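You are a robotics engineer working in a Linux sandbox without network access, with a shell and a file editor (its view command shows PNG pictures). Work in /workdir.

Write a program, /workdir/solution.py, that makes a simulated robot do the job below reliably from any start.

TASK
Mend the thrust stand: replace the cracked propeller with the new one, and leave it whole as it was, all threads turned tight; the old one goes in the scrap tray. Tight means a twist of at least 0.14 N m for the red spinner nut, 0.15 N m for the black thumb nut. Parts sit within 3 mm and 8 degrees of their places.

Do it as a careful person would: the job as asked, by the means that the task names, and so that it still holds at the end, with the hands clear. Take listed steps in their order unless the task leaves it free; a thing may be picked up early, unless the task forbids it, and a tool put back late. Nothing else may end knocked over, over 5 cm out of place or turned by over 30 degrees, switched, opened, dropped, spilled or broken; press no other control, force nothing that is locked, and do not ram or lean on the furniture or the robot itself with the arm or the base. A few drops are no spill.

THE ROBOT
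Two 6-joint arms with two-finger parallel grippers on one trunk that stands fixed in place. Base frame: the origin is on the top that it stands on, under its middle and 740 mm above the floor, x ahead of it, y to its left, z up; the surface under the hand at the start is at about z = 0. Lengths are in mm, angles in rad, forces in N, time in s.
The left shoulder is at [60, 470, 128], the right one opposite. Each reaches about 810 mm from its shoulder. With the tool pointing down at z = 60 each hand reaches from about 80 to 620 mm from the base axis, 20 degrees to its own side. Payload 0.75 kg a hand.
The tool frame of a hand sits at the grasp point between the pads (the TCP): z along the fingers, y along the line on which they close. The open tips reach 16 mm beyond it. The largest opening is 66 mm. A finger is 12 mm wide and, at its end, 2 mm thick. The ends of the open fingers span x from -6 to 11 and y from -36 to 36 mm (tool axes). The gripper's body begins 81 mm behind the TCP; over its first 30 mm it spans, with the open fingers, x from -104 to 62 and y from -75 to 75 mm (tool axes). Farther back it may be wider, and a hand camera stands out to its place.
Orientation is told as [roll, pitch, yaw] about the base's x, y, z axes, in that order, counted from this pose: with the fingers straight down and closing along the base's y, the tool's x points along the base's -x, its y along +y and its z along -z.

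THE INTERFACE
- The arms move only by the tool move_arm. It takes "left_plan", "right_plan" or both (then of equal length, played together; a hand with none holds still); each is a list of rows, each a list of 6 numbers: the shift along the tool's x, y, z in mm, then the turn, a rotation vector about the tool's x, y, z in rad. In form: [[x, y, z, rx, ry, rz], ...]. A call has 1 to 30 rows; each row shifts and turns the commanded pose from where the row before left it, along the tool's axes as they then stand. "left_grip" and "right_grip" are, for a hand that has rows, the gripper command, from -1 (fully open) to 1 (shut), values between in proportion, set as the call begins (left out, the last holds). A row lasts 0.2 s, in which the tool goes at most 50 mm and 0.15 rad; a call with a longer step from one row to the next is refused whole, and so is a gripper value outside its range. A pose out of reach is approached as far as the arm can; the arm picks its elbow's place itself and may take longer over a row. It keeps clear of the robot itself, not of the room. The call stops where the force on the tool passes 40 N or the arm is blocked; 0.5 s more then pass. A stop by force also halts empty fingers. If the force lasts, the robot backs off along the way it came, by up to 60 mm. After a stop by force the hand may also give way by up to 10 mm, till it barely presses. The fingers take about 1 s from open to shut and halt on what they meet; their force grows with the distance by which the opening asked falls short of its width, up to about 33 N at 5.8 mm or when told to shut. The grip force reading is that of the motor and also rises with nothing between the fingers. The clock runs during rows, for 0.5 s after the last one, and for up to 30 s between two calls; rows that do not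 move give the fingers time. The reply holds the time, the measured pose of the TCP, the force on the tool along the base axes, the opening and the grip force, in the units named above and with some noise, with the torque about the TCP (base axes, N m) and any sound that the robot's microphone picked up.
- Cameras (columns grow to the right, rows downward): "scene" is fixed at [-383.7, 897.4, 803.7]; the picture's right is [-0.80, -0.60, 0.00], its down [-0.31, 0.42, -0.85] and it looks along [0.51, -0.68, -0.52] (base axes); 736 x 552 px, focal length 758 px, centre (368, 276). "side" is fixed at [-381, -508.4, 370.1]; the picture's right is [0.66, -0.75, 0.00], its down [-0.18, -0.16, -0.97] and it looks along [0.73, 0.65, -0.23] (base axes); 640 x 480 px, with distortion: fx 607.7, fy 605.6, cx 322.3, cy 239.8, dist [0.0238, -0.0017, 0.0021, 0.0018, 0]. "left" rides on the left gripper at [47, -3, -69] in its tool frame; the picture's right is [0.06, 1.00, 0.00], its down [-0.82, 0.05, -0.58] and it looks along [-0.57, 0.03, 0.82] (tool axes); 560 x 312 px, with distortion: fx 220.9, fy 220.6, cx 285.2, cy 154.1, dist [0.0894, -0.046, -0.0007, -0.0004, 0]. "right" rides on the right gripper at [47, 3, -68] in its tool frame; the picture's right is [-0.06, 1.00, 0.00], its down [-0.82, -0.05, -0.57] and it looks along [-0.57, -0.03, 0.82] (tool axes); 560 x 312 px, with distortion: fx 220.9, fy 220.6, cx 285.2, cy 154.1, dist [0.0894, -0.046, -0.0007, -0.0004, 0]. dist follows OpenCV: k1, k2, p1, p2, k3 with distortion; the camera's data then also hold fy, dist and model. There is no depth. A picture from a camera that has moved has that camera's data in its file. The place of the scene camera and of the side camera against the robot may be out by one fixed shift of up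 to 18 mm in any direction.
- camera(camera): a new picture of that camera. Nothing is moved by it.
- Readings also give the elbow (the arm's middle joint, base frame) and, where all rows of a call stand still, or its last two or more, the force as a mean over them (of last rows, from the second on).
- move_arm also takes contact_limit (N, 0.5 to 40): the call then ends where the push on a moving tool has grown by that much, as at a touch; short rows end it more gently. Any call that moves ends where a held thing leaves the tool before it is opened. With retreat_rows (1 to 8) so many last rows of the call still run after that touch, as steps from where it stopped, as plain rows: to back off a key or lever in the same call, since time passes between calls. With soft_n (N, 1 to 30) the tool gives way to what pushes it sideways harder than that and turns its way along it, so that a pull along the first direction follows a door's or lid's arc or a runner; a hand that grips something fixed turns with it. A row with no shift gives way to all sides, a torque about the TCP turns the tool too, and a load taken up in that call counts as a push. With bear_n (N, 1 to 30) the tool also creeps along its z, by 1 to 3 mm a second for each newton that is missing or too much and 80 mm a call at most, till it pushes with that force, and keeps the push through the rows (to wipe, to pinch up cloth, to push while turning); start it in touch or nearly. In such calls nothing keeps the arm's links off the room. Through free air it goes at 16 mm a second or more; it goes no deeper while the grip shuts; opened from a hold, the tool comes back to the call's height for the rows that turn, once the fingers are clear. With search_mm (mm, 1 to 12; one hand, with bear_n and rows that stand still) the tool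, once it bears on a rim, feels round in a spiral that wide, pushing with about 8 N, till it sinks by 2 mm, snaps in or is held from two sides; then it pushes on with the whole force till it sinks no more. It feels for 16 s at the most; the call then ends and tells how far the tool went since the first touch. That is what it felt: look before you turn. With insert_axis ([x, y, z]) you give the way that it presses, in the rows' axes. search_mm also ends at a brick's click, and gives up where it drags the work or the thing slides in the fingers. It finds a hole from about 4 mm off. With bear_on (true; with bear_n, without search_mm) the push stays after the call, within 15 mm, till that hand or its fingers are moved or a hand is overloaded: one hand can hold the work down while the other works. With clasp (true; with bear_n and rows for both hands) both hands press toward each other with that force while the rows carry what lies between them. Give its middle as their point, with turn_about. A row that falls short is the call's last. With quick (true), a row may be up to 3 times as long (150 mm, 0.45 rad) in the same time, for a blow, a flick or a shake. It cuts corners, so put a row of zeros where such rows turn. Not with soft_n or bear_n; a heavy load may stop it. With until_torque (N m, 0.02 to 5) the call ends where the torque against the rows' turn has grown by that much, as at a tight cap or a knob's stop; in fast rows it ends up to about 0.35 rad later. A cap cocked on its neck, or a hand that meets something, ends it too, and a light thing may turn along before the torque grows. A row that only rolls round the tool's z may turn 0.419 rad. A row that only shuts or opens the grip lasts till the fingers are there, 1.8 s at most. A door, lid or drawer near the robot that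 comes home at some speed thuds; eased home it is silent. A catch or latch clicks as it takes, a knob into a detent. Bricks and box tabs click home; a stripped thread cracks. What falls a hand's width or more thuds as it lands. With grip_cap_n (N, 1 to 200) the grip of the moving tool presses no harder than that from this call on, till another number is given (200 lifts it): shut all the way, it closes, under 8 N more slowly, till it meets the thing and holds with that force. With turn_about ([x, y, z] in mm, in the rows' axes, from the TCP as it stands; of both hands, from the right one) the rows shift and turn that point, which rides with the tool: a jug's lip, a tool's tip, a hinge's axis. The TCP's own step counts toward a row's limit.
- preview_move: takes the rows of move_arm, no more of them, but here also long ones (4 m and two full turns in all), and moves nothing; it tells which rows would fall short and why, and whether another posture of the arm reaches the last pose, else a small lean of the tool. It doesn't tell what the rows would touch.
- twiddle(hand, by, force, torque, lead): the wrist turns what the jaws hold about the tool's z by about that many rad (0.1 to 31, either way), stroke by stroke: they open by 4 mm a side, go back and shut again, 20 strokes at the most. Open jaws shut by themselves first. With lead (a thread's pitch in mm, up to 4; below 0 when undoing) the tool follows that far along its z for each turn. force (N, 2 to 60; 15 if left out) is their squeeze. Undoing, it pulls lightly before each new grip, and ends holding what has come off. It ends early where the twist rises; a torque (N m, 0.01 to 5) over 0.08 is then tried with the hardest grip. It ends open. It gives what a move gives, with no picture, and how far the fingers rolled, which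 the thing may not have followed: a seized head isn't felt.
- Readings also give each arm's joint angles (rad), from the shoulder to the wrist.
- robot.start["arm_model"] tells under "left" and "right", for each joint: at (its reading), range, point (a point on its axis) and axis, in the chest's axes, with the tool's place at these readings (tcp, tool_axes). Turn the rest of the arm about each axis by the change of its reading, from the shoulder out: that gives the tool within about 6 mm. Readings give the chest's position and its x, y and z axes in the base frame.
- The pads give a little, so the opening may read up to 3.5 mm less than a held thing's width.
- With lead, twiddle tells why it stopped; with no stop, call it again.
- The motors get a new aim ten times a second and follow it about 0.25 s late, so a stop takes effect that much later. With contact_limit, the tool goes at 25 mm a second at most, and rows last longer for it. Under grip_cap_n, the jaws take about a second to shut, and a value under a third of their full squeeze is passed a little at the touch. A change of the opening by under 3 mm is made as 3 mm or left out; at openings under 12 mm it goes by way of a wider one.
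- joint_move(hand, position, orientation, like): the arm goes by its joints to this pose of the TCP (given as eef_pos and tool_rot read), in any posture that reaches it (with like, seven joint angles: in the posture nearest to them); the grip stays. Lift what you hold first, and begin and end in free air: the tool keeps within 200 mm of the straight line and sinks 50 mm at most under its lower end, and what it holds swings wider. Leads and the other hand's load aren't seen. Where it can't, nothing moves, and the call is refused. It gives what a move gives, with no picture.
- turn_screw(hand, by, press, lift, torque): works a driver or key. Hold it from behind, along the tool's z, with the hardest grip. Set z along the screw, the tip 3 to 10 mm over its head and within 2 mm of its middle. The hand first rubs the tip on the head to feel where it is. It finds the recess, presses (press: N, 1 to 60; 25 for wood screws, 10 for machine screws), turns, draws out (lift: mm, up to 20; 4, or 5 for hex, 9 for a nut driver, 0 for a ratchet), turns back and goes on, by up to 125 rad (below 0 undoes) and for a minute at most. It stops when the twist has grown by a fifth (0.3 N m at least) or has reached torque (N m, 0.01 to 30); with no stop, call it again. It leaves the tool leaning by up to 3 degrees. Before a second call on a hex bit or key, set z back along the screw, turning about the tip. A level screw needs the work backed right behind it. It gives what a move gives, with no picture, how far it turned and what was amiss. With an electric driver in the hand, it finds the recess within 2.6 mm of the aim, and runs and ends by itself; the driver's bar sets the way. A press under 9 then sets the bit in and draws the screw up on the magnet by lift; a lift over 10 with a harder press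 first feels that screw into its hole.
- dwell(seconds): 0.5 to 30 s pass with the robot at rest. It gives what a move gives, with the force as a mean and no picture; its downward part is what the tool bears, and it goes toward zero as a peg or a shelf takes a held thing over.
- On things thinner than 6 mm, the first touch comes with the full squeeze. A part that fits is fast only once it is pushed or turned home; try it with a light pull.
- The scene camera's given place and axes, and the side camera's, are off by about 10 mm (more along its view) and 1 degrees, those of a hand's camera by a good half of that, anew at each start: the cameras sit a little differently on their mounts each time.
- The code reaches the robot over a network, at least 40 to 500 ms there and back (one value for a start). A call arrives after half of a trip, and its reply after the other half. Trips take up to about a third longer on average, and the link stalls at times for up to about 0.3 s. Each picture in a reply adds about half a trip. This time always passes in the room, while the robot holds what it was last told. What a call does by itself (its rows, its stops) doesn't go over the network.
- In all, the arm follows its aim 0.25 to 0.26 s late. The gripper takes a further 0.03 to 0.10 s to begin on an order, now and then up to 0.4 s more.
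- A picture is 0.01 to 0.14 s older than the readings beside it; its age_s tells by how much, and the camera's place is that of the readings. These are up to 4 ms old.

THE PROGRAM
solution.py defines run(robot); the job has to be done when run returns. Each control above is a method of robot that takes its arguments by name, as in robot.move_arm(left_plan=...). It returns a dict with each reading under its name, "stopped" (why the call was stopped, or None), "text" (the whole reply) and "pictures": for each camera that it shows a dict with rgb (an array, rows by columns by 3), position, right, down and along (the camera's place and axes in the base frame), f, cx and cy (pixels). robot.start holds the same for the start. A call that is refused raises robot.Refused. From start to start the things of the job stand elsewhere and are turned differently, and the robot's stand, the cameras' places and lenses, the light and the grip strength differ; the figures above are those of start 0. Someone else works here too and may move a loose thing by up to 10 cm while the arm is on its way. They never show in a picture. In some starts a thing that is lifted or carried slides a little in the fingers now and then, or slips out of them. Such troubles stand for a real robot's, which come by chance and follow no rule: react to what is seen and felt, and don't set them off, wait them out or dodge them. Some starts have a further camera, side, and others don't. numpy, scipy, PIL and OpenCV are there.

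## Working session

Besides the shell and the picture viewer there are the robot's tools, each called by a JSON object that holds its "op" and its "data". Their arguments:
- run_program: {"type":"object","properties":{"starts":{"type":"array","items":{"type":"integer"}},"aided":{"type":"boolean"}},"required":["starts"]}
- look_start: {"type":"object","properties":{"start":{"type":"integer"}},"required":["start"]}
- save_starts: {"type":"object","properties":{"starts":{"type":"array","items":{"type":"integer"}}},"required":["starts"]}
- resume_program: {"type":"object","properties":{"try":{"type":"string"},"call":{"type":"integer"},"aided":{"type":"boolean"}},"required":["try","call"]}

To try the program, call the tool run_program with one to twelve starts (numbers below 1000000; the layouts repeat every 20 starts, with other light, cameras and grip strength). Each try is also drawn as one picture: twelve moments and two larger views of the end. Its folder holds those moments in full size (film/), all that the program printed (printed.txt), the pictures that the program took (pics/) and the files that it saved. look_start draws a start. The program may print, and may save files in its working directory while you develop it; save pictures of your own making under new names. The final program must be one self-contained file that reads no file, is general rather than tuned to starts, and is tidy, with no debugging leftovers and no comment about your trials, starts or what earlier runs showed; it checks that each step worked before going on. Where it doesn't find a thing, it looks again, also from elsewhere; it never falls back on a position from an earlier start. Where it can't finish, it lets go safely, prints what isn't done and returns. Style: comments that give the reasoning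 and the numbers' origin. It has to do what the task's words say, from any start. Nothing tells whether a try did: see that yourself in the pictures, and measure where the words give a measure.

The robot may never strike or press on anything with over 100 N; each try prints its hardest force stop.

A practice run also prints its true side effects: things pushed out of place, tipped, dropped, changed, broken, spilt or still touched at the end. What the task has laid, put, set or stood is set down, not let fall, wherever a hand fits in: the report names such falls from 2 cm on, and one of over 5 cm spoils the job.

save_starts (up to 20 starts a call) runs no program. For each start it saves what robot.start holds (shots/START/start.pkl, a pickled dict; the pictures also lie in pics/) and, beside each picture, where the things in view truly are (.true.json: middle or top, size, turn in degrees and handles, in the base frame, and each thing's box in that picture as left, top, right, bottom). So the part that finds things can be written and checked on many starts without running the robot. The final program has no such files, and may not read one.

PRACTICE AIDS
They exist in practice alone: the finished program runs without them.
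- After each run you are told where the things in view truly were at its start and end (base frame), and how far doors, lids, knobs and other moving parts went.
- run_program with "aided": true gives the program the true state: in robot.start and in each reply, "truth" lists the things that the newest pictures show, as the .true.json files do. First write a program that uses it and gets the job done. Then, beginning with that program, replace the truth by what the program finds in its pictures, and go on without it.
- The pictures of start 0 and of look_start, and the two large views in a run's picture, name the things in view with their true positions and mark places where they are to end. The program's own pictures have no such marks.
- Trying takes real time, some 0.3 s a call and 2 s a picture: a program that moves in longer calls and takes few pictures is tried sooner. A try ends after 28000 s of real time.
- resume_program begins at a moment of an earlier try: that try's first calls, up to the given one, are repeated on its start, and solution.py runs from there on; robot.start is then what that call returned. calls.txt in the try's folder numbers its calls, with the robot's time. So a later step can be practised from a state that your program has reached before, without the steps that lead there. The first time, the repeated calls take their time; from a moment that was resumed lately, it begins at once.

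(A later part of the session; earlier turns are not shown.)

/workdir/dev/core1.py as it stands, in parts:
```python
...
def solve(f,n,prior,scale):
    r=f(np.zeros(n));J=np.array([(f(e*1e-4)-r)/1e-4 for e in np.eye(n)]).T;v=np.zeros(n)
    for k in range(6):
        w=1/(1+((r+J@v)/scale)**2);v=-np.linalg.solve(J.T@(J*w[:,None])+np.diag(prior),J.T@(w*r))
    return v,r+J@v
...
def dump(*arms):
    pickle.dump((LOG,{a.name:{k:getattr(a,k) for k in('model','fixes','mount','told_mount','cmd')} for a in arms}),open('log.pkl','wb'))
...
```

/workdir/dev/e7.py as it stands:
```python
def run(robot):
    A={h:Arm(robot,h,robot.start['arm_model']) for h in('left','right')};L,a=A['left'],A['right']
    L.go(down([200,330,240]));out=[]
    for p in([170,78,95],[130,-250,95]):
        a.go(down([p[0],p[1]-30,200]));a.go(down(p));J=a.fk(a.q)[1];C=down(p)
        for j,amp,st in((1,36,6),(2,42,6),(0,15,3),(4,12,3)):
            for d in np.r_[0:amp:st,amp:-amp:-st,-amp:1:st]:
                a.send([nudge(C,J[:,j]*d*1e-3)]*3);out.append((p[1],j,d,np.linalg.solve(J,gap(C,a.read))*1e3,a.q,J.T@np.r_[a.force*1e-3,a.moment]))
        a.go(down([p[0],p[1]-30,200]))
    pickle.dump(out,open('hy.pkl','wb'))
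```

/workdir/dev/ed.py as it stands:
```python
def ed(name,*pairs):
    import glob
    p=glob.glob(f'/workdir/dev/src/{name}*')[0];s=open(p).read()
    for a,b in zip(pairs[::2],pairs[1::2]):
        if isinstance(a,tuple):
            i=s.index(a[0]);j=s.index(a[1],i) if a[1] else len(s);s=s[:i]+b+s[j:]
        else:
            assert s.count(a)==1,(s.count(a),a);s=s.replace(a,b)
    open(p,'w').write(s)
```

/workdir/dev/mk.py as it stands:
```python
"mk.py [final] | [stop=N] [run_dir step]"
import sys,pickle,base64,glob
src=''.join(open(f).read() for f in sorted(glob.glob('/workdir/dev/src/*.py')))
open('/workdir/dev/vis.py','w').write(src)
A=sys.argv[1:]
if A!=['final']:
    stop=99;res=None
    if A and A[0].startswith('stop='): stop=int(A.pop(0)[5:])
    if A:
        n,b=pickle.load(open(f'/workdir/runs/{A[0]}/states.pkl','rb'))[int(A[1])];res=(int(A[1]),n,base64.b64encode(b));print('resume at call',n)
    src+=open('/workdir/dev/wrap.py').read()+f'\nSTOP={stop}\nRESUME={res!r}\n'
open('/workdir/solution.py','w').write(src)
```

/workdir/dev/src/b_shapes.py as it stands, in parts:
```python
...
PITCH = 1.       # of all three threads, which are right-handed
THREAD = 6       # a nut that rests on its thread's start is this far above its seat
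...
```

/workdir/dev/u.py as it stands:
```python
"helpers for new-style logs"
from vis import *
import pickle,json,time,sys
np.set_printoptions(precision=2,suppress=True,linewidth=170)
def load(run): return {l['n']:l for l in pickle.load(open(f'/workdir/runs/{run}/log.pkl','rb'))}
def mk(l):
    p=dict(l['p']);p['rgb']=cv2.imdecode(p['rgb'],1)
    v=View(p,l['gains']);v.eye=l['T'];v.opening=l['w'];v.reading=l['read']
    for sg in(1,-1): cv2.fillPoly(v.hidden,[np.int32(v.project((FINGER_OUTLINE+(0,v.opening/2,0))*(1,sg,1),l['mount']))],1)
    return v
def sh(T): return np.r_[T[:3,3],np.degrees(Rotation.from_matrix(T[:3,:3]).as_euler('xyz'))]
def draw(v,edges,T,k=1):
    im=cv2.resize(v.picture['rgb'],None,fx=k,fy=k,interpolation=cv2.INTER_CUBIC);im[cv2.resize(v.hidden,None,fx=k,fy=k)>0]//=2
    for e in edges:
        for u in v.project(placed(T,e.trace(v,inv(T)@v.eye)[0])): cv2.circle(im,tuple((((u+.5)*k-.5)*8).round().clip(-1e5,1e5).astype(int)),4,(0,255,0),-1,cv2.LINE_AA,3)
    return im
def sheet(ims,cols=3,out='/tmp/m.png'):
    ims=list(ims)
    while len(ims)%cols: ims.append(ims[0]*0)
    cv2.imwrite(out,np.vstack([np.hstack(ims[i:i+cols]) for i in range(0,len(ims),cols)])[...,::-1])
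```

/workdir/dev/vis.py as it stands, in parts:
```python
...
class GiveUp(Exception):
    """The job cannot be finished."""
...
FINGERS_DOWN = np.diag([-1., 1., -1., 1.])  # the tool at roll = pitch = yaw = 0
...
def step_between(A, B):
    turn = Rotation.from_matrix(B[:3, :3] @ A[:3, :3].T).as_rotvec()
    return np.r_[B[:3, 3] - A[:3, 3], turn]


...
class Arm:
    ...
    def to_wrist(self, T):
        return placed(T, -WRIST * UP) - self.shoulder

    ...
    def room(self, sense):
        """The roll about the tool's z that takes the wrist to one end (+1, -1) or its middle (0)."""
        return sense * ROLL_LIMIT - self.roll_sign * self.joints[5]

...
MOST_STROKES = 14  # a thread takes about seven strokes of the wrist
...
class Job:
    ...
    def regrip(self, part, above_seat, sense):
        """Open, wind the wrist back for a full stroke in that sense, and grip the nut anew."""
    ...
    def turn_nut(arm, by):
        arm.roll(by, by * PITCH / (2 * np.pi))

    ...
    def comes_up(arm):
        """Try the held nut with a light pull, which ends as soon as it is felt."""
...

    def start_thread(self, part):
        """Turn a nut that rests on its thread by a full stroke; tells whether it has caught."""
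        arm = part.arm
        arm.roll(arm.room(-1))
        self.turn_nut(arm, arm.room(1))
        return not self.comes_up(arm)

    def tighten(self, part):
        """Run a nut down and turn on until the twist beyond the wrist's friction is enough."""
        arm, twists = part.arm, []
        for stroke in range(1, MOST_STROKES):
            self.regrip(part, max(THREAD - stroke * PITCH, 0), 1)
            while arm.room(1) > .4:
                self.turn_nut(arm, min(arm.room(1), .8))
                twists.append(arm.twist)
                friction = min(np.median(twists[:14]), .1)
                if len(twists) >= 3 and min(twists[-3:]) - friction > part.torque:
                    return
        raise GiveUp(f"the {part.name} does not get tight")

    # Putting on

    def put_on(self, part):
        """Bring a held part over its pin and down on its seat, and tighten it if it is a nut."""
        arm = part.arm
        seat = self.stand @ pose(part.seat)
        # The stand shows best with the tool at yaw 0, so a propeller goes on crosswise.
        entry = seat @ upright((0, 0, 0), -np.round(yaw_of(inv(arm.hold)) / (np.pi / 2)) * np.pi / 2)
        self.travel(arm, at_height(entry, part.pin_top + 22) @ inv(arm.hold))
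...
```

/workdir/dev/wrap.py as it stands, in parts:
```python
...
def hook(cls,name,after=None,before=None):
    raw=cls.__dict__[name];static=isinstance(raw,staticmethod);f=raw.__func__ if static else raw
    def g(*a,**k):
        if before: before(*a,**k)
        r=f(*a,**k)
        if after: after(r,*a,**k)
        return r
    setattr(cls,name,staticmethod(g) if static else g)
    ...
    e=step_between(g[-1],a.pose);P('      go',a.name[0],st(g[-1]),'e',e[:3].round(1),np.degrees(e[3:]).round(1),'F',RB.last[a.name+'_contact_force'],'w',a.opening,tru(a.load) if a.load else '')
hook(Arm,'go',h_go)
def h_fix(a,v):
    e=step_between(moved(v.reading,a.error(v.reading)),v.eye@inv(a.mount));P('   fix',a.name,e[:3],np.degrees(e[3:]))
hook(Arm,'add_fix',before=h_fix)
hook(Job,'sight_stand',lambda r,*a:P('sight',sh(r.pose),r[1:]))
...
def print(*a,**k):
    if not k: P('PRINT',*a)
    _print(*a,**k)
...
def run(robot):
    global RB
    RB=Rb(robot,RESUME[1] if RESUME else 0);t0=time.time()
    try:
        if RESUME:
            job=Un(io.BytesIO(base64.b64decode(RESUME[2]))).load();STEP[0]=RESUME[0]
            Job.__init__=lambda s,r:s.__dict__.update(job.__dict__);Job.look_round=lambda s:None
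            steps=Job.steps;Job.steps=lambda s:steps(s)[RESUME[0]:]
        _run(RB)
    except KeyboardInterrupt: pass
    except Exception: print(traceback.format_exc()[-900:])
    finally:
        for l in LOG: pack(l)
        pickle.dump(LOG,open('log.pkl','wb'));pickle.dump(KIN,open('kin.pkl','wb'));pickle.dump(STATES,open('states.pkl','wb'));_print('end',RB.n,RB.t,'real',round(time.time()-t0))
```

```bash
cd /workdir/runs; R=$(ls | tail -1); echo $R; grep -v "      go \| turn \|measure.*False" $R/dbg.txt | cut -c1-200 | head -130
```

```text
019_start21
[329 0] ######## step 5 cracked propeller
[329 0] == take_off cracked propeller
[333 612]    fix left [-1.08  0.48  0.43] [-0.05 -0.71  0.27]
[333 612]    standfit hits 208 share 0.70
[335 615]    fix left [-0.43 -0.54  0.29] [ 0.1  -0.33 -0.07]
[335 615]    standfit hits 175 share 0.60
[341 624]    closed cracked propeller 16.7 32.3 [  6.4   0.   22.  -24.3  -0.2 -90.2] TRUE [315.0, -101.0] foot 50.0 yaw -87.0 tilt 0
[346 632] == scrap cracked propeller
[349 638]    measure [226.5 223.4  -0.1  -0.1   0.    7.9] hits 107 share 0.67 True
[349 638]    measure [226.5 223.3  -0.1  -0.    0.    8. ] hits 106 share 0.66 True
[349 638] found scrap tray [226.5 223.4  -0.1   0.    0.    7.9] TRUE [229.0, 219.0] foot 0.0 yaw -83.0 tilt 0
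[351 643]    measure [224.7 222.4  -0.9   0.    0.    7.3] hits 61 share 0.79 True
[353 645]    measure [226.4 221.3  -1.2  -0.1   0.    7.1] hits 49 share 0.85 True
[355 647]    hold cracked propeller [  6.2   0.   21.8 -23.5  -1.5 -93.2] hits 55 share 0.39 world [-87.1 319.4  31.3  -1.    0.1  10.2] TRUE [229.0, 219.0] foot 32.0 yaw -81.0 tilt 1
[366 666]    measure [227.1 223.3   5.3   0.1   0.    6.2] hits 144 share 0.59 True
[366 666]    measure [227.2 223.2   5.2   0.1   0.    6.2] hits 143 share 0.59 True
[366 666]    measure [228.3 223.3   2.8   0.1  -0.    6.4] hits 136 share 0.56 True
[366 666]    measure [228.5 223.1   2.2   0.1  -0.    6.4] hits 135 share 0.56 True
[366 666] found cracked propeller [227.1 223.3   5.3   0.    0.    6.2] TRUE [228.0, 220.0] foot 4.0 yaw -84.0 tilt 0
[366 666] ######## step 6 new propeller
[366 666] == pick_up new propeller
[370 673]    measure [ 315.3 -374.8   19.8    0.1   -0.1    3.3] hits 175 share 0.64 True
[370 673]    measure [ 315.3 -374.8   19.8    0.1   -0.1    3.3] hits 174 share 0.63 True
[370 673] found new propeller [ 315.3 -374.8   19.8    0.     0.     3.3] TRUE [315.0, -375.0] foot 18.0 yaw -86.0 tilt 0
[373 681]    measure [ 314.8 -375.8   19.2   -0.    -0.     2.9] hits 135 share 0.58 True
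[375 683]    measure [ 314.2 -376.2   19.4   -0.     0.     2.8] hits 109 share 0.46 True
[379 689]    closed new propeller 16.8 31.6 [ 0.5  0.  17.5  0.1  0.1 90.1] TRUE [314.0, -375.0] foot 18.0 yaw -86.0 tilt 0
[383 694]    hold new propeller [ 1.7 -0.  18.   0.2  0.2 90.5] hits 96 share 0.49 world [  -1.6 -277.5   37.6   -0.2    0.7    2.6] TRUE [313.0, -376.0] foot 36.0 yaw -86.0 tilt 1
[383 694] == put_on new propeller
[386 701]    fix right [0.15 0.15 0.22] [0.02 0.13 0.01]
[386 701]    standfit hits 223 share 0.64
[388 703]    fix right [-0.09  0.26 -0.04] [-0.01  0.08  0.03]
[388 703]    standfit hits 230 share 0.66
[388 703]    hold new propeller [ 1.6 -0.1 18.1 -0.   0.1 90.4] hits 97 share 0.49 world [  1.1   0.4  90.8   0.1  -0.4 -89.8] TRUE [316.0, -100.0] foot 89.0 yaw -180.0 tilt 1
[393 711] ENTER new propeller True [  0.1  -0.2  70.3   0.1  -0.  -89.9]
[399 718]    standfit hits 61 share 0.81
[399 718]    hold new propeller [ 1.6 -0.1 18.1 -0.   0.1 90.4] hits 46 share 0.23 world [-0.1  0.7 50.7 -0.3 -0.1  0.1] TRUE [315.0, -99.0] foot 50.0 yaw -89.0 tilt 1
[401 723] ######## step 7 washer
[403 726] == pick_up washer
[405 730]    measure [ 213.1 -179.9    1.    -0.    -0.    -0. ] hits 92 share 0.97 True
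[405 730] found washer [ 213.1 -179.9    1.     0.     0.    -0. ] TRUE [216.0, -178.0] foot 0.0 yaw -89.0 tilt 0
[408 734]    measure [ 214.9 -178.7    0.2   -0.     0.    -0. ] hits 82 share 0.87 True
[410 737]    measure [ 215.8 -178.8   -0.2   -0.     0.    -0. ] hits 77 share 0.82 True
[413 742]    closed washer 20.8 32.4 [-0.2  0.  18.6 -0.   0.2  0. ] TRUE [216.0, -178.0] foot 0.0 yaw -89.0 tilt 0
[417 746]    hold washer [-0.2 -0.  18.6  0.2  0.2  0. ] hits 46 share 0.65 world [-98.  -81.2  19.3  -0.6   0.1   0.6] TRUE [216.0, -179.0] foot 20.0 yaw -89.0 tilt 0
[417 746] == put_on washer
[420 752]    fix right [-0.13  0.19 -0.  ] [-0.03  0.    0.03]
[420 752]    standfit hits 244 share 0.63
[422 754]    fix right [-0.09  0.05  0.1 ] [-0.08  0.03  0.01]
[422 754]    standfit hits 225 share 0.66
[422 754]    hold washer [-0.  -0.  18.7  0.4  0.2  0. ] hits 27 share 0.38 world [ 1.3  1.9 91.7 -0.1  0.1  0.3] TRUE [316.0, -99.0] foot 92.0 yaw -90.0 tilt 0
[427 761] ENTER washer True [ 0.6  0.8 67.7 -0.1  0.2  0.2]
[431 766]    standfit hits 153 share 0.61
[431 766]    hold washer [-0.  -0.1 18.6  0.6  0.1 -0. ] hits 27 share 0.38 world [ 0.6  1.  59.4  0.  -0.2  0.1] TRUE [315.0, -100.0] foot 60.0 yaw -90.0 tilt 0
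[433 770] ######## step 8 spinner nut
[435 773] == pick_up spinner nut
[437 775]    measure [ 182.4 -121.1    1.4   -0.     0.    -0.1] hits 86 share 0.84 True
[437 775]    measure [ 182.9 -121.1    0.5   -0.     0.    -0.1] hits 84 share 0.82 True
[437 775] found spinner nut [ 182.4 -121.1    1.4    0.     0.    -0.1] TRUE [186.0, -119.0] foot 0.0 yaw -116.0 tilt 0
[440 779]    measure [ 184.  -119.7    2.2   -0.     0.    -0.1] hits 84 share 0.79 True
[442 782]    measure [ 184.5 -119.4    2.3   -0.    -0.    -0.1] hits 79 share 0.71 True
[447 789]    closed spinner nut 23.6 32.0 [ 0.6  0.  19.3  0.2  0.   0. ] TRUE [186.0, -118.0] foot 0.0 yaw -116.0 tilt 0
[451 794]    hold spinner nut [ 0.8 -0.2 19.3  0.5  0.3  0. ] hits 58 share 0.82 world [-129.6  -19.7   22.3   -0.4    0.3    0.3] TRUE [186.0, -118.0] foot 20.0 yaw -116.0 tilt 0
[451 794] == put_on spinner nut
[454 798]    fix right [ 0.06  0.07 -0.08] [-0.04  0.04  0.  ]
[454 798]    standfit hits 242 share 0.64
[456 800]    fix right [-0.16  0.05  0.03] [-0.05 -0.02  0.03]
[456 800]    standfit hits 225 share 0.64
[456 800]    hold spinner nut [ 0.9 -0.2 19.2  0.5  0.4  0. ] hits 56 share 0.81 world [ 0.7  1.8 91.3  0.5  0.3  0.1] TRUE [317.0, -99.0] foot 89.0 yaw -117.0 tilt 0
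[460 807] ENTER spinner nut True [-1.2  0.2 77.7 -0.1  0.1  0. ]
[461 809]    !! ['stopped in row 7 (right hand): the held thing left the tool; the commanded pose is now the measured one'] stopped in row 7 (right hand): the held thing left the tool; the commanded p
[461 809] PRINT spinner nut: it slipped out of the fingers
[463 813] == pick_up spinner nut
[479 839] PRINT Traceback (most recent call last):
  File "solution.py", line 1279, in run
    _run(RB)
    ~~~~^^^^
  File "solution.py", line 1186, in run
    job.move(part, deliver)
    ~~~~~~~~^^^^^^^^^^^^^^^
  File "solution.py", line 1218, in g
    r=f(*a,**k)
  File "solution.py", line 1155, in move
    (self.take_off if part.mounted else self.pick_up)(part)
    ~~~~~~~~~~~~~~~~~~~~~~~~~~~~~~~~~~~~~~~~~~~~~~~~~^^^^^^
  File "solution.py", line 1218, in g
    r=f(*a,**k)
  File "solution.py", line 992, in pick_up
    view = self.find(part)
  File "solution.py", line 1218, in g
    r=f(*a,**k)
  File "solution.py", line 837, in find
    raise GiveUp(f"the {thing.name} is not to be found")
<run_path>.GiveUp: the spinner nut is not to be found
```

```bash
cd /workdir/dev; cat > seg.sh <<'EOF'
#!/bin/bash
awk -F'[][ ]' -v a=$2 -v b=$3 '$2>=a && $2<=b' /workdir/runs/$1/dbg.txt | grep -v "measure.*False" | cut -c1-${4:-190}
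EOF
chmod +x seg.sh; ./seg.sh 019_start21 336 341;./seg.sh 019_start21 387 398 | grep go;  ./seg.sh 019_start21 421 430 | grep go; ./seg.sh 019_start21 455 463; grep -n -i "spinner" -A25 e7.py | head -5; ls ../runs/011_start24 ../runs/012_start14 ../runs/013_start14; grep -v "^ *$" ../runs/011_start24/printed.txt | cut -c1-170 | tail -42
```

```text
[336 617]       go l [314.3 -94.9  87.    0.  -24.1 -90.1] e [-0.  -0.6  1.9] [ 0.  -0.2 -0.1] F [2.0, -5.0, 0.9] w 32.8 
[337 619]       go l [314.3 -94.9  78.    0.  -24.1 -90.1] e [-0.7 -1.5 -0.6] [-0.1  0.1 -0.2] F [-0.3, -0.9, 0.9] w 32.8 
[338 620]       go l [314.3 -94.9  71.    0.  -24.1 -90.1] e [-0.5 -1.   3.3] [-0.1 -0.  -0.3] F [1.0, -2.0, -1.0] w 32.8 
[339 621]       go l [314.3 -94.9  71.    0.  -24.1 -90.1] e [-0.4  0.6 -4.1] [0.  0.1 0.2] F [2.1, -4.5, -0.3] w 32.8 
[340 623]       go l [314.3 -94.9  71.    0.  -24.1 -90.1] e [0.1 0.4 1.3] [ 0.   0.1 -0.1] F [-0.8, 2.2, -1.1] w 32.8 
[341 624]    closed cracked propeller 16.7 32.3 [  6.4   0.   22.  -24.3  -0.2 -90.2] TRUE [315.0, -101.0] foot 50.0 yaw -87.0 tilt 0
[387 703]       go r [315.9 -99.1 109.   -0.2  -0.2   0.3] e [0.7 0.3 0.3] [-0.4  0.1  0.1] F [2.6, 3.7, 0.4] w 16.8 TRUE [316.0, -100.0] foot 89.0 yaw -180.0 tilt 1
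[389 705]       go r [315.9 -99.  104.1  -0.1   0.    0.3] e [-0.4 -1.  -1.3] [-0.3  0.1  0.2] F [1.7, 3.5, -0.1] w 16.8 TRUE [315.0, -101.0] foot 84.0 yaw -179.0 tilt 1
[390 707]       go r [315.9 -99.  100.1  -0.1   0.    0.3] e [ 0.7  0.1 -2.5] [-0.2 -0.1 -0.1] F [-0.4, 0.4, 0.2] w 16.8 TRUE [316.0, -100.0] foot 78.0 yaw -180.0 tilt 1
[391 708]       go r [315.9 -99.   96.6  -0.1   0.    0.3] e [ 0.3 -0.9 -0.1] [-0.2 -0.  -0.1] F [3.4, 3.0, -0.1] w 16.8 TRUE [315.0, -101.0] foot 77.0 yaw -180.0 tilt 1
[392 709]       go r [315.9 -99.   92.1  -0.1   0.    0.3] e [-0.6 -0.4  0.6] [ 0.1 -0.  -0. ] F [0.4, 1.2, 2.3] w 16.8 TRUE [315.0, -101.0] foot 73.0 yaw -180.0 tilt 0
[393 711]       go r [315.9 -99.   87.1  -0.1   0.    0.3] e [ 0.1 -0.2  1.3] [-0.  -0.1  0.1] F [-0.1, -0.1, 1.9] w 16.8 TRUE [315.0, -101.0] foot 69.0 yaw -180.0 tilt 0
[394 712]       go r [315.9 -99.   80.1  -0.1   0.    0.3] e [ 0.2 -0.2  0.6] [-0.1  0.1 -0. ] F [-0.6, 0.2, 1.1] w 16.8 TRUE [315.0, -100.0] foot 61.0 yaw -180.0 tilt 0
[396 716]       go r [314.1 -97.6  74.1  -0.1   0.   90.3] e [ 1.1 -0.2  0. ] [-0.1 -0.2 -0.2] F [0.2, 0.7, 1.9] w 16.8 TRUE [315.0, -100.0] foot 55.0 yaw -90.0 tilt 1
[397 717]       go r [314.1 -97.6  69.1  -0.1   0.   90.3] e [ 1.  0. -0.] [-0.2 -0.1 -0.1] F [0.7, -1.0, 2.1] w 16.8 TRUE [315.0, -100.0] foot 50.0 yaw -90.0 tilt 1
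[398 718]       go r [314.1 -97.6  64.1  -0.1   0.   90.3] e [1.  0.1 4.9] [-0.2 -0.1  0.1] F [-1.5, -2.4, 12.5] w 16.8 TRUE [315.0, -99.0] foot 50.0 yaw -89.0 tilt 1
[421 754]       go r [314.  -99.2 109.6   0.2  -0.2  -0.1] e [0.9 1.8 1.2] [ 0.  -0.   0.2] F [0.6, 0.6, 0.8] w 20.8 TRUE [316.0, -99.0] foot 92.0 yaw -90.0 tilt 0
[423 756]       go r [314.2 -99.2 104.7   0.4  -0.2  -0.1] e [-0.6  0.5  0.3] [ 0.2  0.2 -0.1] F [2.5, 2.4, 0.2] w 20.8 TRUE [314.0, -100.0] foot 86.0 yaw -91.0 tilt 0
[424 757]       go r [314.2 -99.2 100.7   0.4  -0.2  -0.1] e [-0.2 -0.8 -1.3] [-0.1  0.1 -0. ] F [-0.6, -0.9, 1.6] w 20.8 TRUE [315.0, -101.0] foot 81.0 yaw -91.0 tilt 0
[425 758]       go r [314.2 -99.2  97.2   0.4  -0.2  -0.1] e [ 0.3  0.  -0.1] [-0.1  0.1 -0. ] F [-0.7, 0.1, 1.1] w 20.8 TRUE [315.0, -100.0] foot 78.0 yaw -91.0 tilt 0
[426 760]       go r [314.2 -99.2  92.7   0.4  -0.2  -0.1] e [0.6 0.8 2.2] [ 0.1 -0.  -0.1] F [-0.5, 0.2, 5.0] w 20.8 TRUE [316.0, -99.0] foot 76.0 yaw -91.0 tilt 0
[427 761]       go r [314.2 -99.2  87.7   0.4  -0.2  -0.1] e [ 0.7  0.9 -1.3] [-0.1  0.2  0.2] F [-0.9, 0.0, 2.1] w 20.8 TRUE [315.0, -100.0] foot 68.0 yaw -90.0 tilt 0
[428 763]       go r [314.2 -99.2  84.7   0.4  -0.2  -0.1] e [ 0.7  0.8 -0.6] [ 0.1 -0.1  0.2] F [1.3, 3.1, -0.6] w 20.8 TRUE [315.0, -100.0] foot 66.0 yaw -90.0 tilt 0
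[429 764]       go r [314.2 -99.2  79.7   0.4  -0.2  -0.1] e [0.8 0.6 0.4] [ 0.2 -0.1 -0. ] F [0.7, 1.2, 0.6] w 20.8 TRUE [315.0, -100.0] foot 62.0 yaw -90.0 tilt 0
[430 766]       go r [314.2 -99.2  74.7   0.4  -0.2  -0.1] e [0.6 0.9 3.5] [ 0.2  0.  -0.1] F [-0.8, -0.9, 11.3] w 20.8 TRUE [315.0, -100.0] foot 60.0 yaw -90.0 tilt 0
[455 800]       go r [315.  -99.1 110.3   0.5  -0.3  -0.1] e [0.6 1.5 0.3] [0.5 0.1 0. ] F [2.3, 2.0, 0.5] w 23.6 TRUE [317.0, -99.0] foot 89.0 yaw -117.0 tilt 0
[456 800]    fix right [-0.16  0.05  0.03] [-0.05 -0.02  0.03]
[456 800]    standfit hits 225 share 0.64
[456 800]    hold spinner nut [ 0.9 -0.2 19.2  0.5  0.4  0. ] hits 56 share 0.81 world [ 0.7  1.8 91.3  0.5  0.3  0.1] TRUE [317.0, -99.0] foot 89.0 yaw -117.0 tilt 0
[457 802]       go r [315.  -99.1 105.2   0.5  -0.4  -0.1] e [-0.5  0.7  0.8] [ 0.3 -0.   0. ] F [0.6, -0.4, 0.0] w 23.6 TRUE [316.0, -100.0] foot 84.0 yaw -117.0 tilt 0
[458 804]       go r [315.  -99.1 101.2   0.5  -0.4  -0.1] e [-0.5  0.6 -1.3] [ 0.3 -0.1 -0.1] F [0.6, 0.7, 1.5] w 23.6 TRUE [316.0, -99.0] foot 79.0 yaw -117.0 tilt 0
[459 805]       go r [315.  -99.1  97.7   0.5  -0.4  -0.1] e [-1.1  0.2 -0.7] [-0.1  0.  -0. ] F [-1.2, 0.4, 1.7] w 23.5 TRUE [315.0, -100.0] foot 76.0 yaw -115.0 tilt 0
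[460 807]       go r [315.  -99.1  93.2   0.5  -0.4  -0.1] e [-1.1  0.2  3.7] [-0.1  0.1  0. ] F [-2.8, -2.9, 9.5] w 23.5 TRUE [315.0, -100.0] foot 76.0 yaw -115.0 tilt 0
[460 807] ENTER spinner nut True [-1.2  0.2 77.7 -0.1  0.1  0. ]
[461 809]    !! ['stopped in row 7 (right hand): the held thing left the tool; the commanded pose is now the measured one'] stopped in row 7 (right hand): the held thing left the tool; the c
[461 809] PRINT spinner nut: it slipped out of the fingers
[463 813]       go r [ 324.6 -114.4  121.     0.2    0.9  135.4] e [-2.3 -1.2 -2. ] [-0.4  0.7 -0.2] F [-0.5, 0.7, -1.0] w 40.0 
[463 813] == pick_up spinner nut
../runs/011_start24:
calls.txt
film
film.png
kin.pkl
log.pkl
pics
printed.txt
solution.py

../runs/012_start14:
calls.txt
film
film.png
hy.pkl
pics
printed.txt
solution.py

../runs/013_start14:
calls.txt
film
film.png
pics
printed.txt
solution.py
  d 3 [0.7 0.3 2.5] [ 0.4 -0.3 -0. ] [1.  2.4 0.5][([316.0, 0.0, 94.0], -160.0, 2)]
  d 1.0 [0.4 0.  2.6] [ 0.4 -0.3 -0. ] [0.3 0.8 0. ][([316.0, 0.0, 92.0], -160.0, 2)]
  d 1 [0.9 1.3 5.6] [ 0.5 -0.3 -0. ] [-1.8 -4.3 -1.5][([316.0, 1.0, 95.0], -160.0, 2)]
  d -3 [1.6 1.  4.6] [ 0.5 -0.6 -0. ] [0.8 1.6 5.6][([317.0, 1.0, 90.0], -160.0, 2)]
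sfix right [ 0.33 -0.12 -0.18] [ 0.03  0.16 -0.06] 278 503
held spinner [-0.81 -0.12 18.91] [-0.02  0.01 -0.21] 50 63 world [317.12   1.07  77.32]
first right t 579.6 [ 315.61    0.18   94.77    0.19    0.7  -107.84] w 23.0 33.1 F [-0.2 -0.6  4.2] [-0.15 -0.01  0.04]
     truth red spinner nut [315.0, 0.0, 88.0] 94.0 0 [75.0, 100.0]
   s [ 1.1 -0.3  1. ]   s [1.3 1.4 7.1]   settle end [ 0.42 -0.71  1.81] [ 0.23 -0.11 -0.12]
   !! ['stopped in row 6 (right hand): the torque grew by the amount asked; the commanded pose is now the measured one'] stopped in row 6 (right hand): the torque grew by
stroke right t 588.7 [ 314.43   -1.39   94.95   -0.08   -0.19 -175.73] w 24.8 33.2 F [-0.4 -2.   1.4] [ 0.08 -0.01 -0.05]
     truth red spinner nut [315.0, 0.0, 88.0] 50.0 0 [75.0, 100.0]
t: 588.7
left_eef_pos: [202.0, 283.4, 161.9]
left_tool_rot: [0.025, -0.014, 0.002]
left_contact_force: [-0.3, 0.5, 0.4]
left_moment: [-0.01, 0.01, 0.03]
left_gripper_width: 65.6
left_gripper_force: 0.1
left_joint angles: [0.942, -0.379, 0.0, 2.175, -0.026, 1.358, 0.949]
left_elbow: [27.1, 514.9, 429.2]
right_eef_pos: [313.6, -0.4, 92.5]
right_tool_rot: [0.009, 0.012, -3.04]
right_contact_force: [-0.4, -2.0, 1.4]
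right_moment: [0.08, -0.01, -0.05]
right_gripper_width: 24.8
right_gripper_force: 33.2
right_joint angles: [1.082, 0.682, 0.0, 0.991, -0.016, 1.468, -2.161]
right_elbow: [170.9, -262.0, 323.0]
right joints allow a turn about the tool's z of: [5.236, -0.873]
chest position: [-0.1, -0.0, 128.0]
chest axes: [[1.0, 0.0, 0.0], [0.0, 1.0, 0.0], [0.0, 0.0, 1.0]]
stopped in row 6 (right hand): the torque grew by the amount asked; the commanded pose is now the measured one
179.7 [0.   0.05 0.03] [-111.0, 45.0]
173.9 [-0.14  0.13  0.07] [-111.0, 39.0]
168.2 [-0.14  0.1   0.06] [-111.0, 33.0]
162.5 [-0.19  0.14  0.09] [-111.0, 28.0]
156.6 [-0.28  0.08  0.02] [-111.0, 22.0]
lift right t 595.9 [314.87   0.22 139.53  -0.23  -0.18 157.61] w 37.7 0.0 F [-0.7 -0.4 -1.2] [ 0.03 -0.01 -0.03]
     truth new propeller [246.0, 76.0, 8.0] -111.0 159 [-4.0, 21.0]
     truth propeller washer [315.0, -1.0, 55.0] -87.0 0 [50.0, 59.0]
     truth red spinner nut [315.0, 0.0, 88.0] 22.0 0 [75.0, 100.0]
```

```bash
cd /workdir/dev; export OMP_NUM_THREADS=1 OPENBLAS_NUM_THREADS=1; python - <<'EOF'
from u import *
for h,cmd,read,q,F,M,w,n in pickle.load(open('../runs/019_start21/kin.pkl','rb')):
    if 457<=n<=464: print(n,sh(cmd@FINGERS_DOWN),sh(read@FINGERS_DOWN),F,M,w)
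EOF
sed -n 459,464p ../runs/019_start21/calls.txt; ls ../runs/019_start21/pics | sed -n 15,60p | tr '\n' ' '; grep -n -i "thread\|catch\|first\|stroke" ../runs/00[678]*/printed.txt | cut -c1-220 | head -50
```

```text
457 [ 312.04 -102.44   99.13    1.19    2.08   -3.88] [ 313.4  -101.2   106.6     2.29    1.72   -3.78] [0.6, -0.4, 0.0] [-0.05, 0.05, 0.02] 23.6
458 [ 314.12 -103.99   95.16    1.2     2.04   -3.95] [ 313.4  -101.3   100.6     2.29    1.66   -3.9 ] [0.6, 0.7, 1.5] [-0.02, 0.06, -0.03] 23.6
459 [ 314.24 -104.29   91.69    1.19    2.03   -3.65] [ 312.7  -101.7    97.7     1.89    1.72   -3.84] [-1.2, 0.4, 1.7] [0.23, 0.02, 0.04] 23.5
460 [ 314.03 -104.11   87.25    1.34    2.17   -3.8 ] [ 312.7  -101.7    97.6     1.89    1.83   -3.78] [-2.8, -2.9, 9.5] [-0.04, -0.03, -0.04] 23.5
462 [ 324.   -117.     95.3     0.4    -1.49  131.78] [ 323.5  -116.7    95.2     0.52   -1.72  131.72] [0.6, 0.2, 1.0] [-0.05, 0.0, -0.02] 40.0
463 [ 324.56 -115.93  128.     -0.21   -2.03  131.88] [ 321.2  -117.7   119.5     1.32   -2.01  131.67] [-0.5, 0.7, -1.0] [0.02, -0.05, 0.0] 40.0
464 [ 303.25 -117.99  133.48    1.83    1.98   -3.61] [ 304.7  -118.2   130.4     1.38    2.12   -3.5 ] [2.1, 1.3, -0.7] [0.05, 0.01, 0.06] 66.0
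459 805.2 s move_arm
460 806.6 s move_arm
461 809.2 s move_arm
462 811.3 s move_arm
463 813.0 s move_arm
464 818.9 s move_arm
419_left.json 419_left.png 423_right.json 423_right.png 426_right.json 426_right.png 428_right.json 428_right.png 437_right.json 437_right.png 440_right.json 440_right.png 442_right.json 442_right.png 453_right.json 453_right.png 460_right.json 460_right.png 463_right.json 463_right.png 465_right.json 465_right.png 472_right.json 472_right.png 475_right.json 475_right.png 477_right.json 477_right.png 486_right.json 486_right.png 493_right.json 493_right.png 496_right.json 496_right.png 498_right.json 498_right.png 507_right.json 507_right.png 510_right.json 510_right.png 512_right.json 512_right.png 522_right.json 522_right.png 524_right.json 524_right.png ../runs/006_start4/printed.txt:19:twiddle {'by': -3.14, 'force': 30, 'lead': -1.25, 'torque': 0.4} ['fingers rolled: -3.142', 'strokes: 2'] None
../runs/006_start4/printed.txt:24:twiddle {'by': -8, 'force': 30, 'lead': -1.25} ['fingers rolled: -7.994', 'strokes: 4'] None
../runs/006_start4/printed.txt:29:twiddle {'by': -8, 'force': 30, 'lead': -1.25} ['fingers rolled: -7.994', 'strokes: 4'] None
../runs/006_start4/printed.txt:57:twiddle {'by': -3.14, 'force': 30, 'lead': -1.25, 'torque': 0.4} ['fingers rolled: -3.142', 'strokes: 3'] None
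../runs/006_start4/printed.txt:62:twiddle {'by': -8, 'force': 30, 'lead': -1.25} ['fingers rolled: -7.994', 'strokes: 4'] None
../runs/006_start4/printed.txt:67:twiddle {'by': -8, 'force': 30, 'lead': -1.25} ['fingers rolled: -7.994', 'strokes: 4'] None
../runs/007_start4/printed.txt:8:twiddle {'by': -20, 'force': 20, 'lead': -1.0} ['fingers rolled: -12.915', 'strokes: 5'] None
../runs/007_start4/printed.txt:12:twiddle {'by': -20, 'force': 20, 'lead': -1.0} ['fingers rolled: -12.566', 'strokes: 5'] None
../runs/007_start4/printed.txt:16:twiddle {'by': -20, 'force': 20, 'lead': -1.0} ['fingers rolled: -12.584', 'strokes: 7'] None
../runs/007_start4/printed.txt:42:twiddle {'by': -20, 'force': 20, 'lead': -1.0} ['fingers rolled: -11.17', 'strokes: 4'] None
../runs/007_start4/printed.txt:46:twiddle {'by': -20, 'force': 20, 'lead': -1.0} ['fingers rolled: -12.566', 'strokes: 5'] None
../runs/007_start4/printed.txt:50:twiddle {'by': -20, 'force': 20, 'lead': -1.0} ['fingers rolled: -6.545', 'strokes: 6'] None
../runs/007_start4/printed.txt:98:twiddle {'by': -1.5, 'force': 30, 'lead': -1.0, 'torque': 0.4} ['fingers rolled: -1.501', 'strokes: 2'] None
```

```bash
cd /workdir/dev; export OMP_NUM_THREADS=1 OPENBLAS_NUM_THREADS=1; python - <<'EOF'
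from ed import ed
ed('e_',('''    def start_thread''','''    # Putting on'''),'''    def start_thread(self, part):
        """Turn a nut that is pressed on its thread; tells whether it has caught."""
        self.turn_nut(part.arm, part.arm.room(1))
        return not self.comes_up(part.arm)

    def tighten(self, part):
        """Run a nut down and turn on until the twist beyond the wrist's friction is enough."""
        arm, twists = part.arm, []
        for stroke in range(MOST_STROKES):
            above_seat = max(THREAD - stroke * PITCH, 0)
            self.regrip(part, above_seat, 1)
            while arm.room(1) > .3:
                self.turn_nut(arm, min(arm.room(1), 2 if above_seat > 2 * PITCH else .4))
                twists.append(arm.twist)
                friction = min(np.median(twists[:12]), .1)
                if len(twists) >= 3 and min(twists[-3:]) - friction > part.torque:
                    return
        raise GiveUp(f"the {part.name} does not get tight")

''')
s=open('wrap.py').read()
s=s.replace("""hook(Arm,'go',h_go)""","""hook(Arm,'go',h_go)
LD=[None];GO=[]
hook(Arm,'lead',lambda r,a,T,J,w:LD.__setitem__(0,(T,J,w)))
hook(Arm,'go',lambda r,a,*g,**k:GO.append((RB.n,a.name,a.joints,LD[0][2],solve(LD[0][1],step_between(LD[0][0],a.reading)),k.get('touching',False),norm(a.to_wrist(a.reading)[:2]),a.load and a.load.name,step_between(LD[0][0],a.reading))))""")
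s=s.replace("pickle.dump(KIN,open('kin.pkl','wb'));","pickle.dump(KIN,open('kin.pkl','wb'));pickle.dump(GO,open('go.pkl','wb'));")
open('wrap.py','w').write(s)
EOF
python mk.py 019_start21 8
```

```text
resume at call 433
```

{"op": "resume_program", "data": {"try": "019_start21", "call": 433, "aided": true}}

```text
start 21: the program ran to its end; ended at 2336 s after 930 calls; force stops 0; side effects: none; picture: runs/020_start21/film.png
truly, at the start (base frame, mm): new propeller middle [315.0, -375.0, 23.0], turned -86.0 degrees; propeller washer middle [315.0, -100.0, 65.0], turned -90.0 degrees; yellow wire guard middle [315.0, -100.0, 77.0], turned -90.0 degrees; red spinner nut middle [315.0, -100.0, 82.0], turned -90.0 degrees; black thumb nut middle [315.0, 12.0, 83.0], turned -90.0 degrees; black thumb nut middle [315.0, -212.0, 83.0], turned -90.0 degrees; cracked propeller middle [315.0, -100.0, 55.0], turned -90.0 degrees; scrap top [229.0, 219.0, 4.0], turned -83.0 degrees; scrap tray middle [229.0, 219.0, 14.0], turned -83.0 degrees; thrust stand leaflet middle [558.0, -150.0, 133.0], turned -94.0 degrees
truly, at the end (base frame, mm): new propeller middle [315.0, -100.0, 55.0], turned -89.0 degrees; propeller washer middle [315.0, -100.0, 65.0], turned -90.0 degrees; yellow wire guard middle [315.0, -101.0, 77.0], turned -90.0 degrees; red spinner nut middle [315.0, -100.0, 82.0], turned -161.0 degrees; black thumb nut middle [315.0, 12.0, 83.0], turned -108.0 degrees; black thumb nut middle [217.0, -248.0, 9.0], turned -112.0 degrees; cracked propeller middle [228.0, 220.0, 9.0], turned -84.0 degrees; scrap top [229.0, 219.0, 4.0], turned -83.0 degrees; scrap tray middle [229.0, 219.0, 14.0], turned -83.0 degrees; thrust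 stand leaflet middle [558.0, -150.0, 133.0], turned -94.0 degrees; bench power supply middle [400.0, -620.0, 45.0], turned -90.0 degrees
spinner nut: it is not on its seat
left thumb nut: it is not on its seat
left thumb nut: it does not go on
left thumb nut: it does not go on
left thumb nut: it is not on its seat
left thumb nut: it is not on its seat
Traceback (most recent call last):
  File "solution.py", line 1281, in run
    _run(RB)
    ~~~~^^^^
  File "solution.py", line 1185, in run
    job.move(part, deliver)
    ~~~~~~~~^^^^^^^^^^^^^^^
  File "solution.py", line 1217, in g
    r=f(*a,**k)
  File "solution.py", line 1158, in move
    raise GiveUp(f"the {part.name} failed {ATTEMPTS} times")
<run_path>.GiveUp: the left thumb nut failed 5 times

end 1363 2335.8 real 2063
```

```bash
cd /workdir/runs; R=$(ls | tail -1); echo $R; grep -v "      go \| turn \|measure\|fix \|closed" $R/dbg.txt | cut -c1-200 | head -70; grep " turn \|closed" $R/dbg.txt | awk '/closed/{printf "\n%s: ",$1} / turn /{printf "%s(%s) ",$6,$(NF-2)}'
```

```text
020_start21
[433 0] ######## step 8 spinner nut
[435 773] == pick_up spinner nut
[437 775] found spinner nut [ 182.6 -121.3    1.3    0.     0.    -0.1] TRUE [186.0, -119.0] foot 0.0 yaw -116.0 tilt 0
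[449 791]    hold spinner nut [ 0.4 -0.1 18.9  0.1  0.3  0. ] hits 58 share 0.81 world [-129.1  -21.    22.2   -0.3    0.3    0.3] TRUE [187.0, -119.0] foot 20.0 yaw -116.0 tilt 0
[449 791] == put_on spinner nut
[452 796]    standfit hits 239 share 0.64
[454 799]    standfit hits 218 share 0.64
[454 799]    hold spinner nut [ 0.5 -0.1 18.7  0.4  0.5  0. ] hits 56 share 0.81 world [ 2.2 -0.  91.5  0.   0.2 -0.1] TRUE [319.0, -101.0] foot 89.0 yaw -117.0 tilt 0
[458 805] ENTER spinner nut True [-0.8  0.2 77.6  0.2 -0.1  0.3]
[461 809]    comes_up False
[461 809] == tighten spinner nut
[535 937]    standfit hits 87 share 0.67
[535 937]    hold spinner nut [ 0.1  0.  19.4  0.2  0.4  0. ] hits 3 share 0.06 world [  3.3 -11.   69.6   1.2   2.5 110.9] TRUE [315.0, -100.0] foot 70.0 yaw -115.0 tilt 0
[537 942] PRINT spinner nut: it is not on its seat
[539 944] == take_off spinner nut
[541 950]    standfit hits 290 share 0.69
[543 952]    standfit hits 238 share 0.63
[552 969]    comes_up False
[560 986]    comes_up False
[570 1006]    comes_up False
[576 1020]    comes_up False
[582 1034]    comes_up False
[588 1048]    comes_up False
[598 1067]    comes_up True
[600 1070] == put_on spinner nut
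[604 1077]    standfit hits 248 share 0.62
[606 1079]    standfit hits 236 share 0.64
[606 1079]    hold spinner nut [ 0.8 -0.  19.5 -0.2  0.7  0. ] hits 55 share 0.79 world [-0.5  2.  94.1  0.6  0.6  0.1] TRUE [315.0, -99.0] foot 92.0 yaw -160.0 tilt 1
[610 1086] ENTER spinner nut True [-1.1  0.3 76.9 -0.  -0.1  0.1]
[613 1090]    comes_up False
[613 1090] == tighten spinner nut
[689 1221]    standfit hits 105 share 0.63
[689 1221]    hold spinner nut [-5.7  0.1 17.2 -0.3 -0.4 -0. ] hits 59 share 0.87 world [  1.3  -1.6  71.2   0.9   0.5 134.5] TRUE [315.0, -100.0] foot 70.0 yaw -161.0 tilt 0
[691 1225] ######## step 9 guard
[693 1228] == pick_up guard
[695 1234] found guard [  67.1 -220.1   -2.2    0.     0.     0.9] TRUE [73.0, -210.0] foot -1.0 yaw -89.0 tilt 0
[707 1251]    hold guard [-0.3 -1.8 83.8  1.4  0.7  0.4] hits 275 share 0.55 world [-243.6 -119.3   18.2   -1.5    0.7   -0. ] TRUE [73.0, -212.0] foot 17.0 yaw -89.0 tilt 0
[707 1251] == put_on guard
[710 1257]    standfit hits 161 share 0.76
[712 1260]    standfit hits 128 share 0.70
[712 1260]    hold guard [-0.3 -1.8 83.8  1.3  0.7  0.5] hits 257 share 0.51 world [ 0.9  2.  61.9 -0.1  0.6 -0.1] TRUE [316.0, -98.0] foot 61.0 yaw -90.0 tilt 0
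[717 1267] ENTER guard True [ 0.5  0.3 44.   0.4 -0.2 -0. ]
[721 1271]    standfit hits 86 share 0.71
[721 1271]    hold guard [-0.  -2.4 83.6  1.8  0.8  0.6] hits 266 share 0.52 world [ 0.3  0.  35.4 -0.  -0.1  0. ] TRUE [315.0, -100.0] foot 34.0 yaw -90.0 tilt 0
[723 1275] ######## step 10 left thumb nut
[723 1275] == pick_up left thumb nut
[726 1283] found left thumb nut [211.1  49.    1.3   0.    0.    0.1] TRUE [212.0, 47.0] foot 0.0 yaw 1.0 tilt 0
[740 1301]    hold left thumb nut [-0.3  0.2 22.7  0.  -0.2 -0. ] hits 74 share 0.90 world [-102.8  145.5   23.6   -0.4   -0.4    0.2] TRUE [213.0, 45.0] foot 22.0 yaw 1.0 tilt 1
[740 1301] == put_on left thumb nut
[743 1306]    standfit hits 75 share 0.56
[745 1308]    standfit hits 67 share 0.52
[745 1308]    hold left thumb nut [-0.3  0.2 22.9  0.  -0.3 -0. ] hits 74 share 0.90 world [ -0.4 112.1  99.3   0.1  -0.1   0. ] TRUE [316.0, 10.0] foot 98.0 yaw 1.0 tilt 0
[750 1316] ENTER left thumb nut False [  1.  111.6  89.   -0.8  -0.5   0. ]
[752 1318]    standfit hits 67 share 0.53
[752 1318]    hold left thumb nut [-0.4  0.2 22.9  0.  -0.4 -0. ] hits 74 share 0.90 world [ -0.  113.3 100.7   0.4   0.2   0. ] TRUE [316.0, 11.0] foot 99.0 yaw 1.0 tilt 1
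[757 1326] ENTER left thumb nut False [  1.  110.8  88.9  -0.9  -0.5  -0.1]
[759 1328]    standfit hits 69 share 0.55
[759 1328]    hold left thumb nut [-0.4  0.1 22.9  0.1 -0.4 -0. ] hits 75 share 0.91 world [  0.8 111.9  99.9  -0.2  -0.2   0.1] TRUE [317.0, 10.0] foot 99.0 yaw 1.0 tilt 0
[764 1336] ENTER left thumb nut False [  0.7 110.6  89.1  -1.2  -0.6  -0.3]
[766 1337]    standfit hits 75 share 0.55
[766 1337]    hold left thumb nut [-0.4  0.1 22.9  0.1 -0.4 -0. ] hits 73 share 0.89 world [ -0.2 113.5 100.1  -0.1   0.   -0. ] TRUE [316.0, 12.0] foot 99.0 yaw 1.0 tilt 0
[771 1345] ENTER left thumb nut True [ -1.3 113.7  81.    0.4   0.1   0. ]
[774 1350]    comes_up False
[774 1350] == tighten left thumb nut
[838 1462]    standfit hits 50 share 0.43
[838 1462]    hold left thumb nut [-7.4  0.3 20.8  0.2 -0.2  0. ] hits 49 share 0.66 world [  2.8 109.9  75.3   0.8   2.1 145.5] TRUE [315.0, 12.0] foot 74.0 yaw -52.0 tilt 0
[840 1467] PRINT left thumb nut: it is not on its seat
[842 1470] == take_off left thumb nut
[845 1476]    standfit hits 77 share 0.41
[847 1478]    standfit hits 78 share 0.44

[445: 0.04(136.0) 
[464: 0.06(22.0) 0.03(-93.0) 0.04(158.0) 
[470: 0.05(44.0) 0.06(-71.0) 0.07(-180.0) 
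[479: 0.02(66.0) 0.03(-49.0) 0.09(-158.0) 
[485: 0.06(88.0) 0.07(-26.0) 0.02(-135.0) 
[493: 0.06(-157.0) 0.08(179.0) 0.08(157.0) 0.06(134.0) 0.06(111.0) 0.04(88.0) 0.04(65.0) 0.07(42.0) 0.06(19.0) 0.01(-4.0) 0.06(-27.0) 0.05(-50.0) 0.06(-73.0) 0.07(-96.0) 0.06(-114.0) 
[511: 0.07(-137.0) 0.03(-159.0) 0.07(178.0) 0.05(155.0) 0.04(132.0) 0.05(110.0) 0.02(87.0) 0.04(64.0) 0.03(41.0) 0.02(18.0) 0.04(-5.0) 0.04(-28.0) 0.07(-51.0) 0.01(-74.0) 0.08(-91.0) 
[529: 0.32(-113.0) 0.13(-115.0) 0.35(-115.0) 0.32(-115.0) 0.25(-115.0) 
[549: -0.05(-157.0) 
[557: -0.06(180.0) 
[566: -0.01(157.0) 
[573: -0.07(134.0) 
[579: -0.07(112.0) 
[585: -0.04(88.0) 
[594: -0.01(66.0) 0.06(90.0) 
[619: 0.03(-24.0) 0.06(-138.0) 0.05(112.0) 
[625: 0.05(-2.0) 0.11(-116.0) 0.01(134.0) 
[634: 0.02(20.0) 0.05(-95.0) 0.04(157.0) 
[640: 0.07(43.0) 0.01(-71.0) 0.04(-180.0) 
[646: 0.07(158.0) 0.04(135.0) 0.08(112.0) 0.05(89.0) 0.11(66.0) 0.07(43.0) 0.03(20.0) 0.07(-3.0) 0.01(-26.0) 0.06(-49.0) 0.04(-72.0) 0.05(-95.0) 0.03(-118.0) 0.08(-141.0) 0.03(-158.0) 
[667: 0.03(179.0) 0.05(157.0) 0.05(134.0) 0.02(111.0) 0.06(88.0) 0.02(65.0) 0.03(43.0) 0.08(20.0) 0.05(-4.0) 0.06(-27.0) 0.07(-49.0) 0.04(-72.0) 0.04(-95.0) 0.04(-118.0) 
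[684: 0.10(-138.0) 0.28(-158.0) 0.38(-161.0) 0.35(-161.0) 
[703: 
[736: 0.04(129.0) 
[777: 0.04(15.0) 0.09(-100.0) 0.04(151.0) 
[783: 0.05(37.0) 0.09(-78.0) 0.06(173.0) 
[790: 0.05(58.0) 0.05(-56.0) 0.08(-165.0) 
[799: 0.10(83.0) 0.03(-31.0) 0.03(-140.0) 
[805: 0.05(-163.0) 0.06(174.0) 0.05(151.0) 0.12(128.0) 0.07(105.0) 0.08(82.0) 0.09(59.0) 0.00(36.0) 0.08(13.0) 0.08(-9.0) 0.05(-32.0) 0.03(-55.0) 0.04(-78.0) 0.08(-101.0) 0.02(-119.0) 
[823: 0.07(-141.0) 0.10(-164.0) 0.08(172.0) 0.06(149.0) 0.11(126.0) 0.07(104.0) 0.04(80.0) 0.06(58.0) 0.06(35.0) 0.06(12.0) 0.17(-10.0) 0.39(-32.0) 0.40(-38.0) 0.41(-52.0) 
[854: -0.12(-146.0) 
[863: -0.06(169.0) 
[872: -0.07(146.0) 
[881: -0.07(124.0) 
[887: -0.06(98.0) 
[893: -0.04(79.0) 
[900: -0.02(56.0) 
[991: 
[1082: 0.08(70.0) 
[1132: 0.08(-42.0) 0.06(-155.0) 0.07(97.0) 
[1141: 0.07(-17.0) 0.06(-132.0) 0.07(119.0) 
[1147: 0.05(6.0) 0.08(-108.0) 0.06(144.0) 
[1153: 0.12(28.0) 0.03(-87.0) 0.08(163.0) 
[1159: 0.07(142.0) 0.06(119.0) 0.06(97.0) 0.08(74.0) 0.07(52.0) 0.06(29.0) 0.08(6.0) 0.02(-16.0) 0.04(-39.0) 0.03(-61.0) 0.10(-84.0) 0.08(-107.0) 0.05(-130.0) 0.08(-152.0) 0.04(-170.0) 
[1180: 0.04(168.0) 0.04(145.0) 0.09(122.0) 0.06(100.0) 0.10(76.0) 0.13(54.0) 0.06(30.0) 0.04(8.0) 0.06(-15.0) 0.02(-38.0) 0.16(-61.0) 0.35(-83.0) 0.32(-101.0) 0.67(-105.0) 
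[1211: -0.08(171.0) 
[1218: -0.04(146.0) 
[1226: -0.08(124.0) 
[1235: -0.06(99.0) 
[1241: -0.04(78.0) 
[1247: -0.08(55.0) 
[1253: -0.07(34.0) 0.06(60.0) 
[1296: 0.06(-55.0) 0.03(-169.0) 0.07(82.0) 
[1305: 0.08(-32.0) 0.08(-146.0) 0.05(105.0) 
[1311: 0.09(-9.0) 0.02(-123.0) 0.01(127.0) 
[1320: 0.08(13.0) 0.05(-102.0) 0.07(150.0) 
[1327: 0.08(127.0) 0.10(104.0) 0.06(81.0) 0.08(58.0) 0.08(36.0) 0.07(13.0) 0.08(-10.0) 0.07(-33.0) 0.06(-56.0) 0.09(-79.0) 0.04(-102.0) 0.04(-125.0) 0.05(-148.0) 0.05(-171.0) 
[1346: 0.07(167.0) 0.09(144.0) 0.04(120.0) 0.09(97.0) 0.10(74.0) 0.03(51.0) 0.04(28.0) 0.06(5.0) 0.07(-18.0) 0.06(-41.0) 0.09(-64.0) 0.21(-87.0) 0.43(-106.0) 0.40(-108.0) 
```

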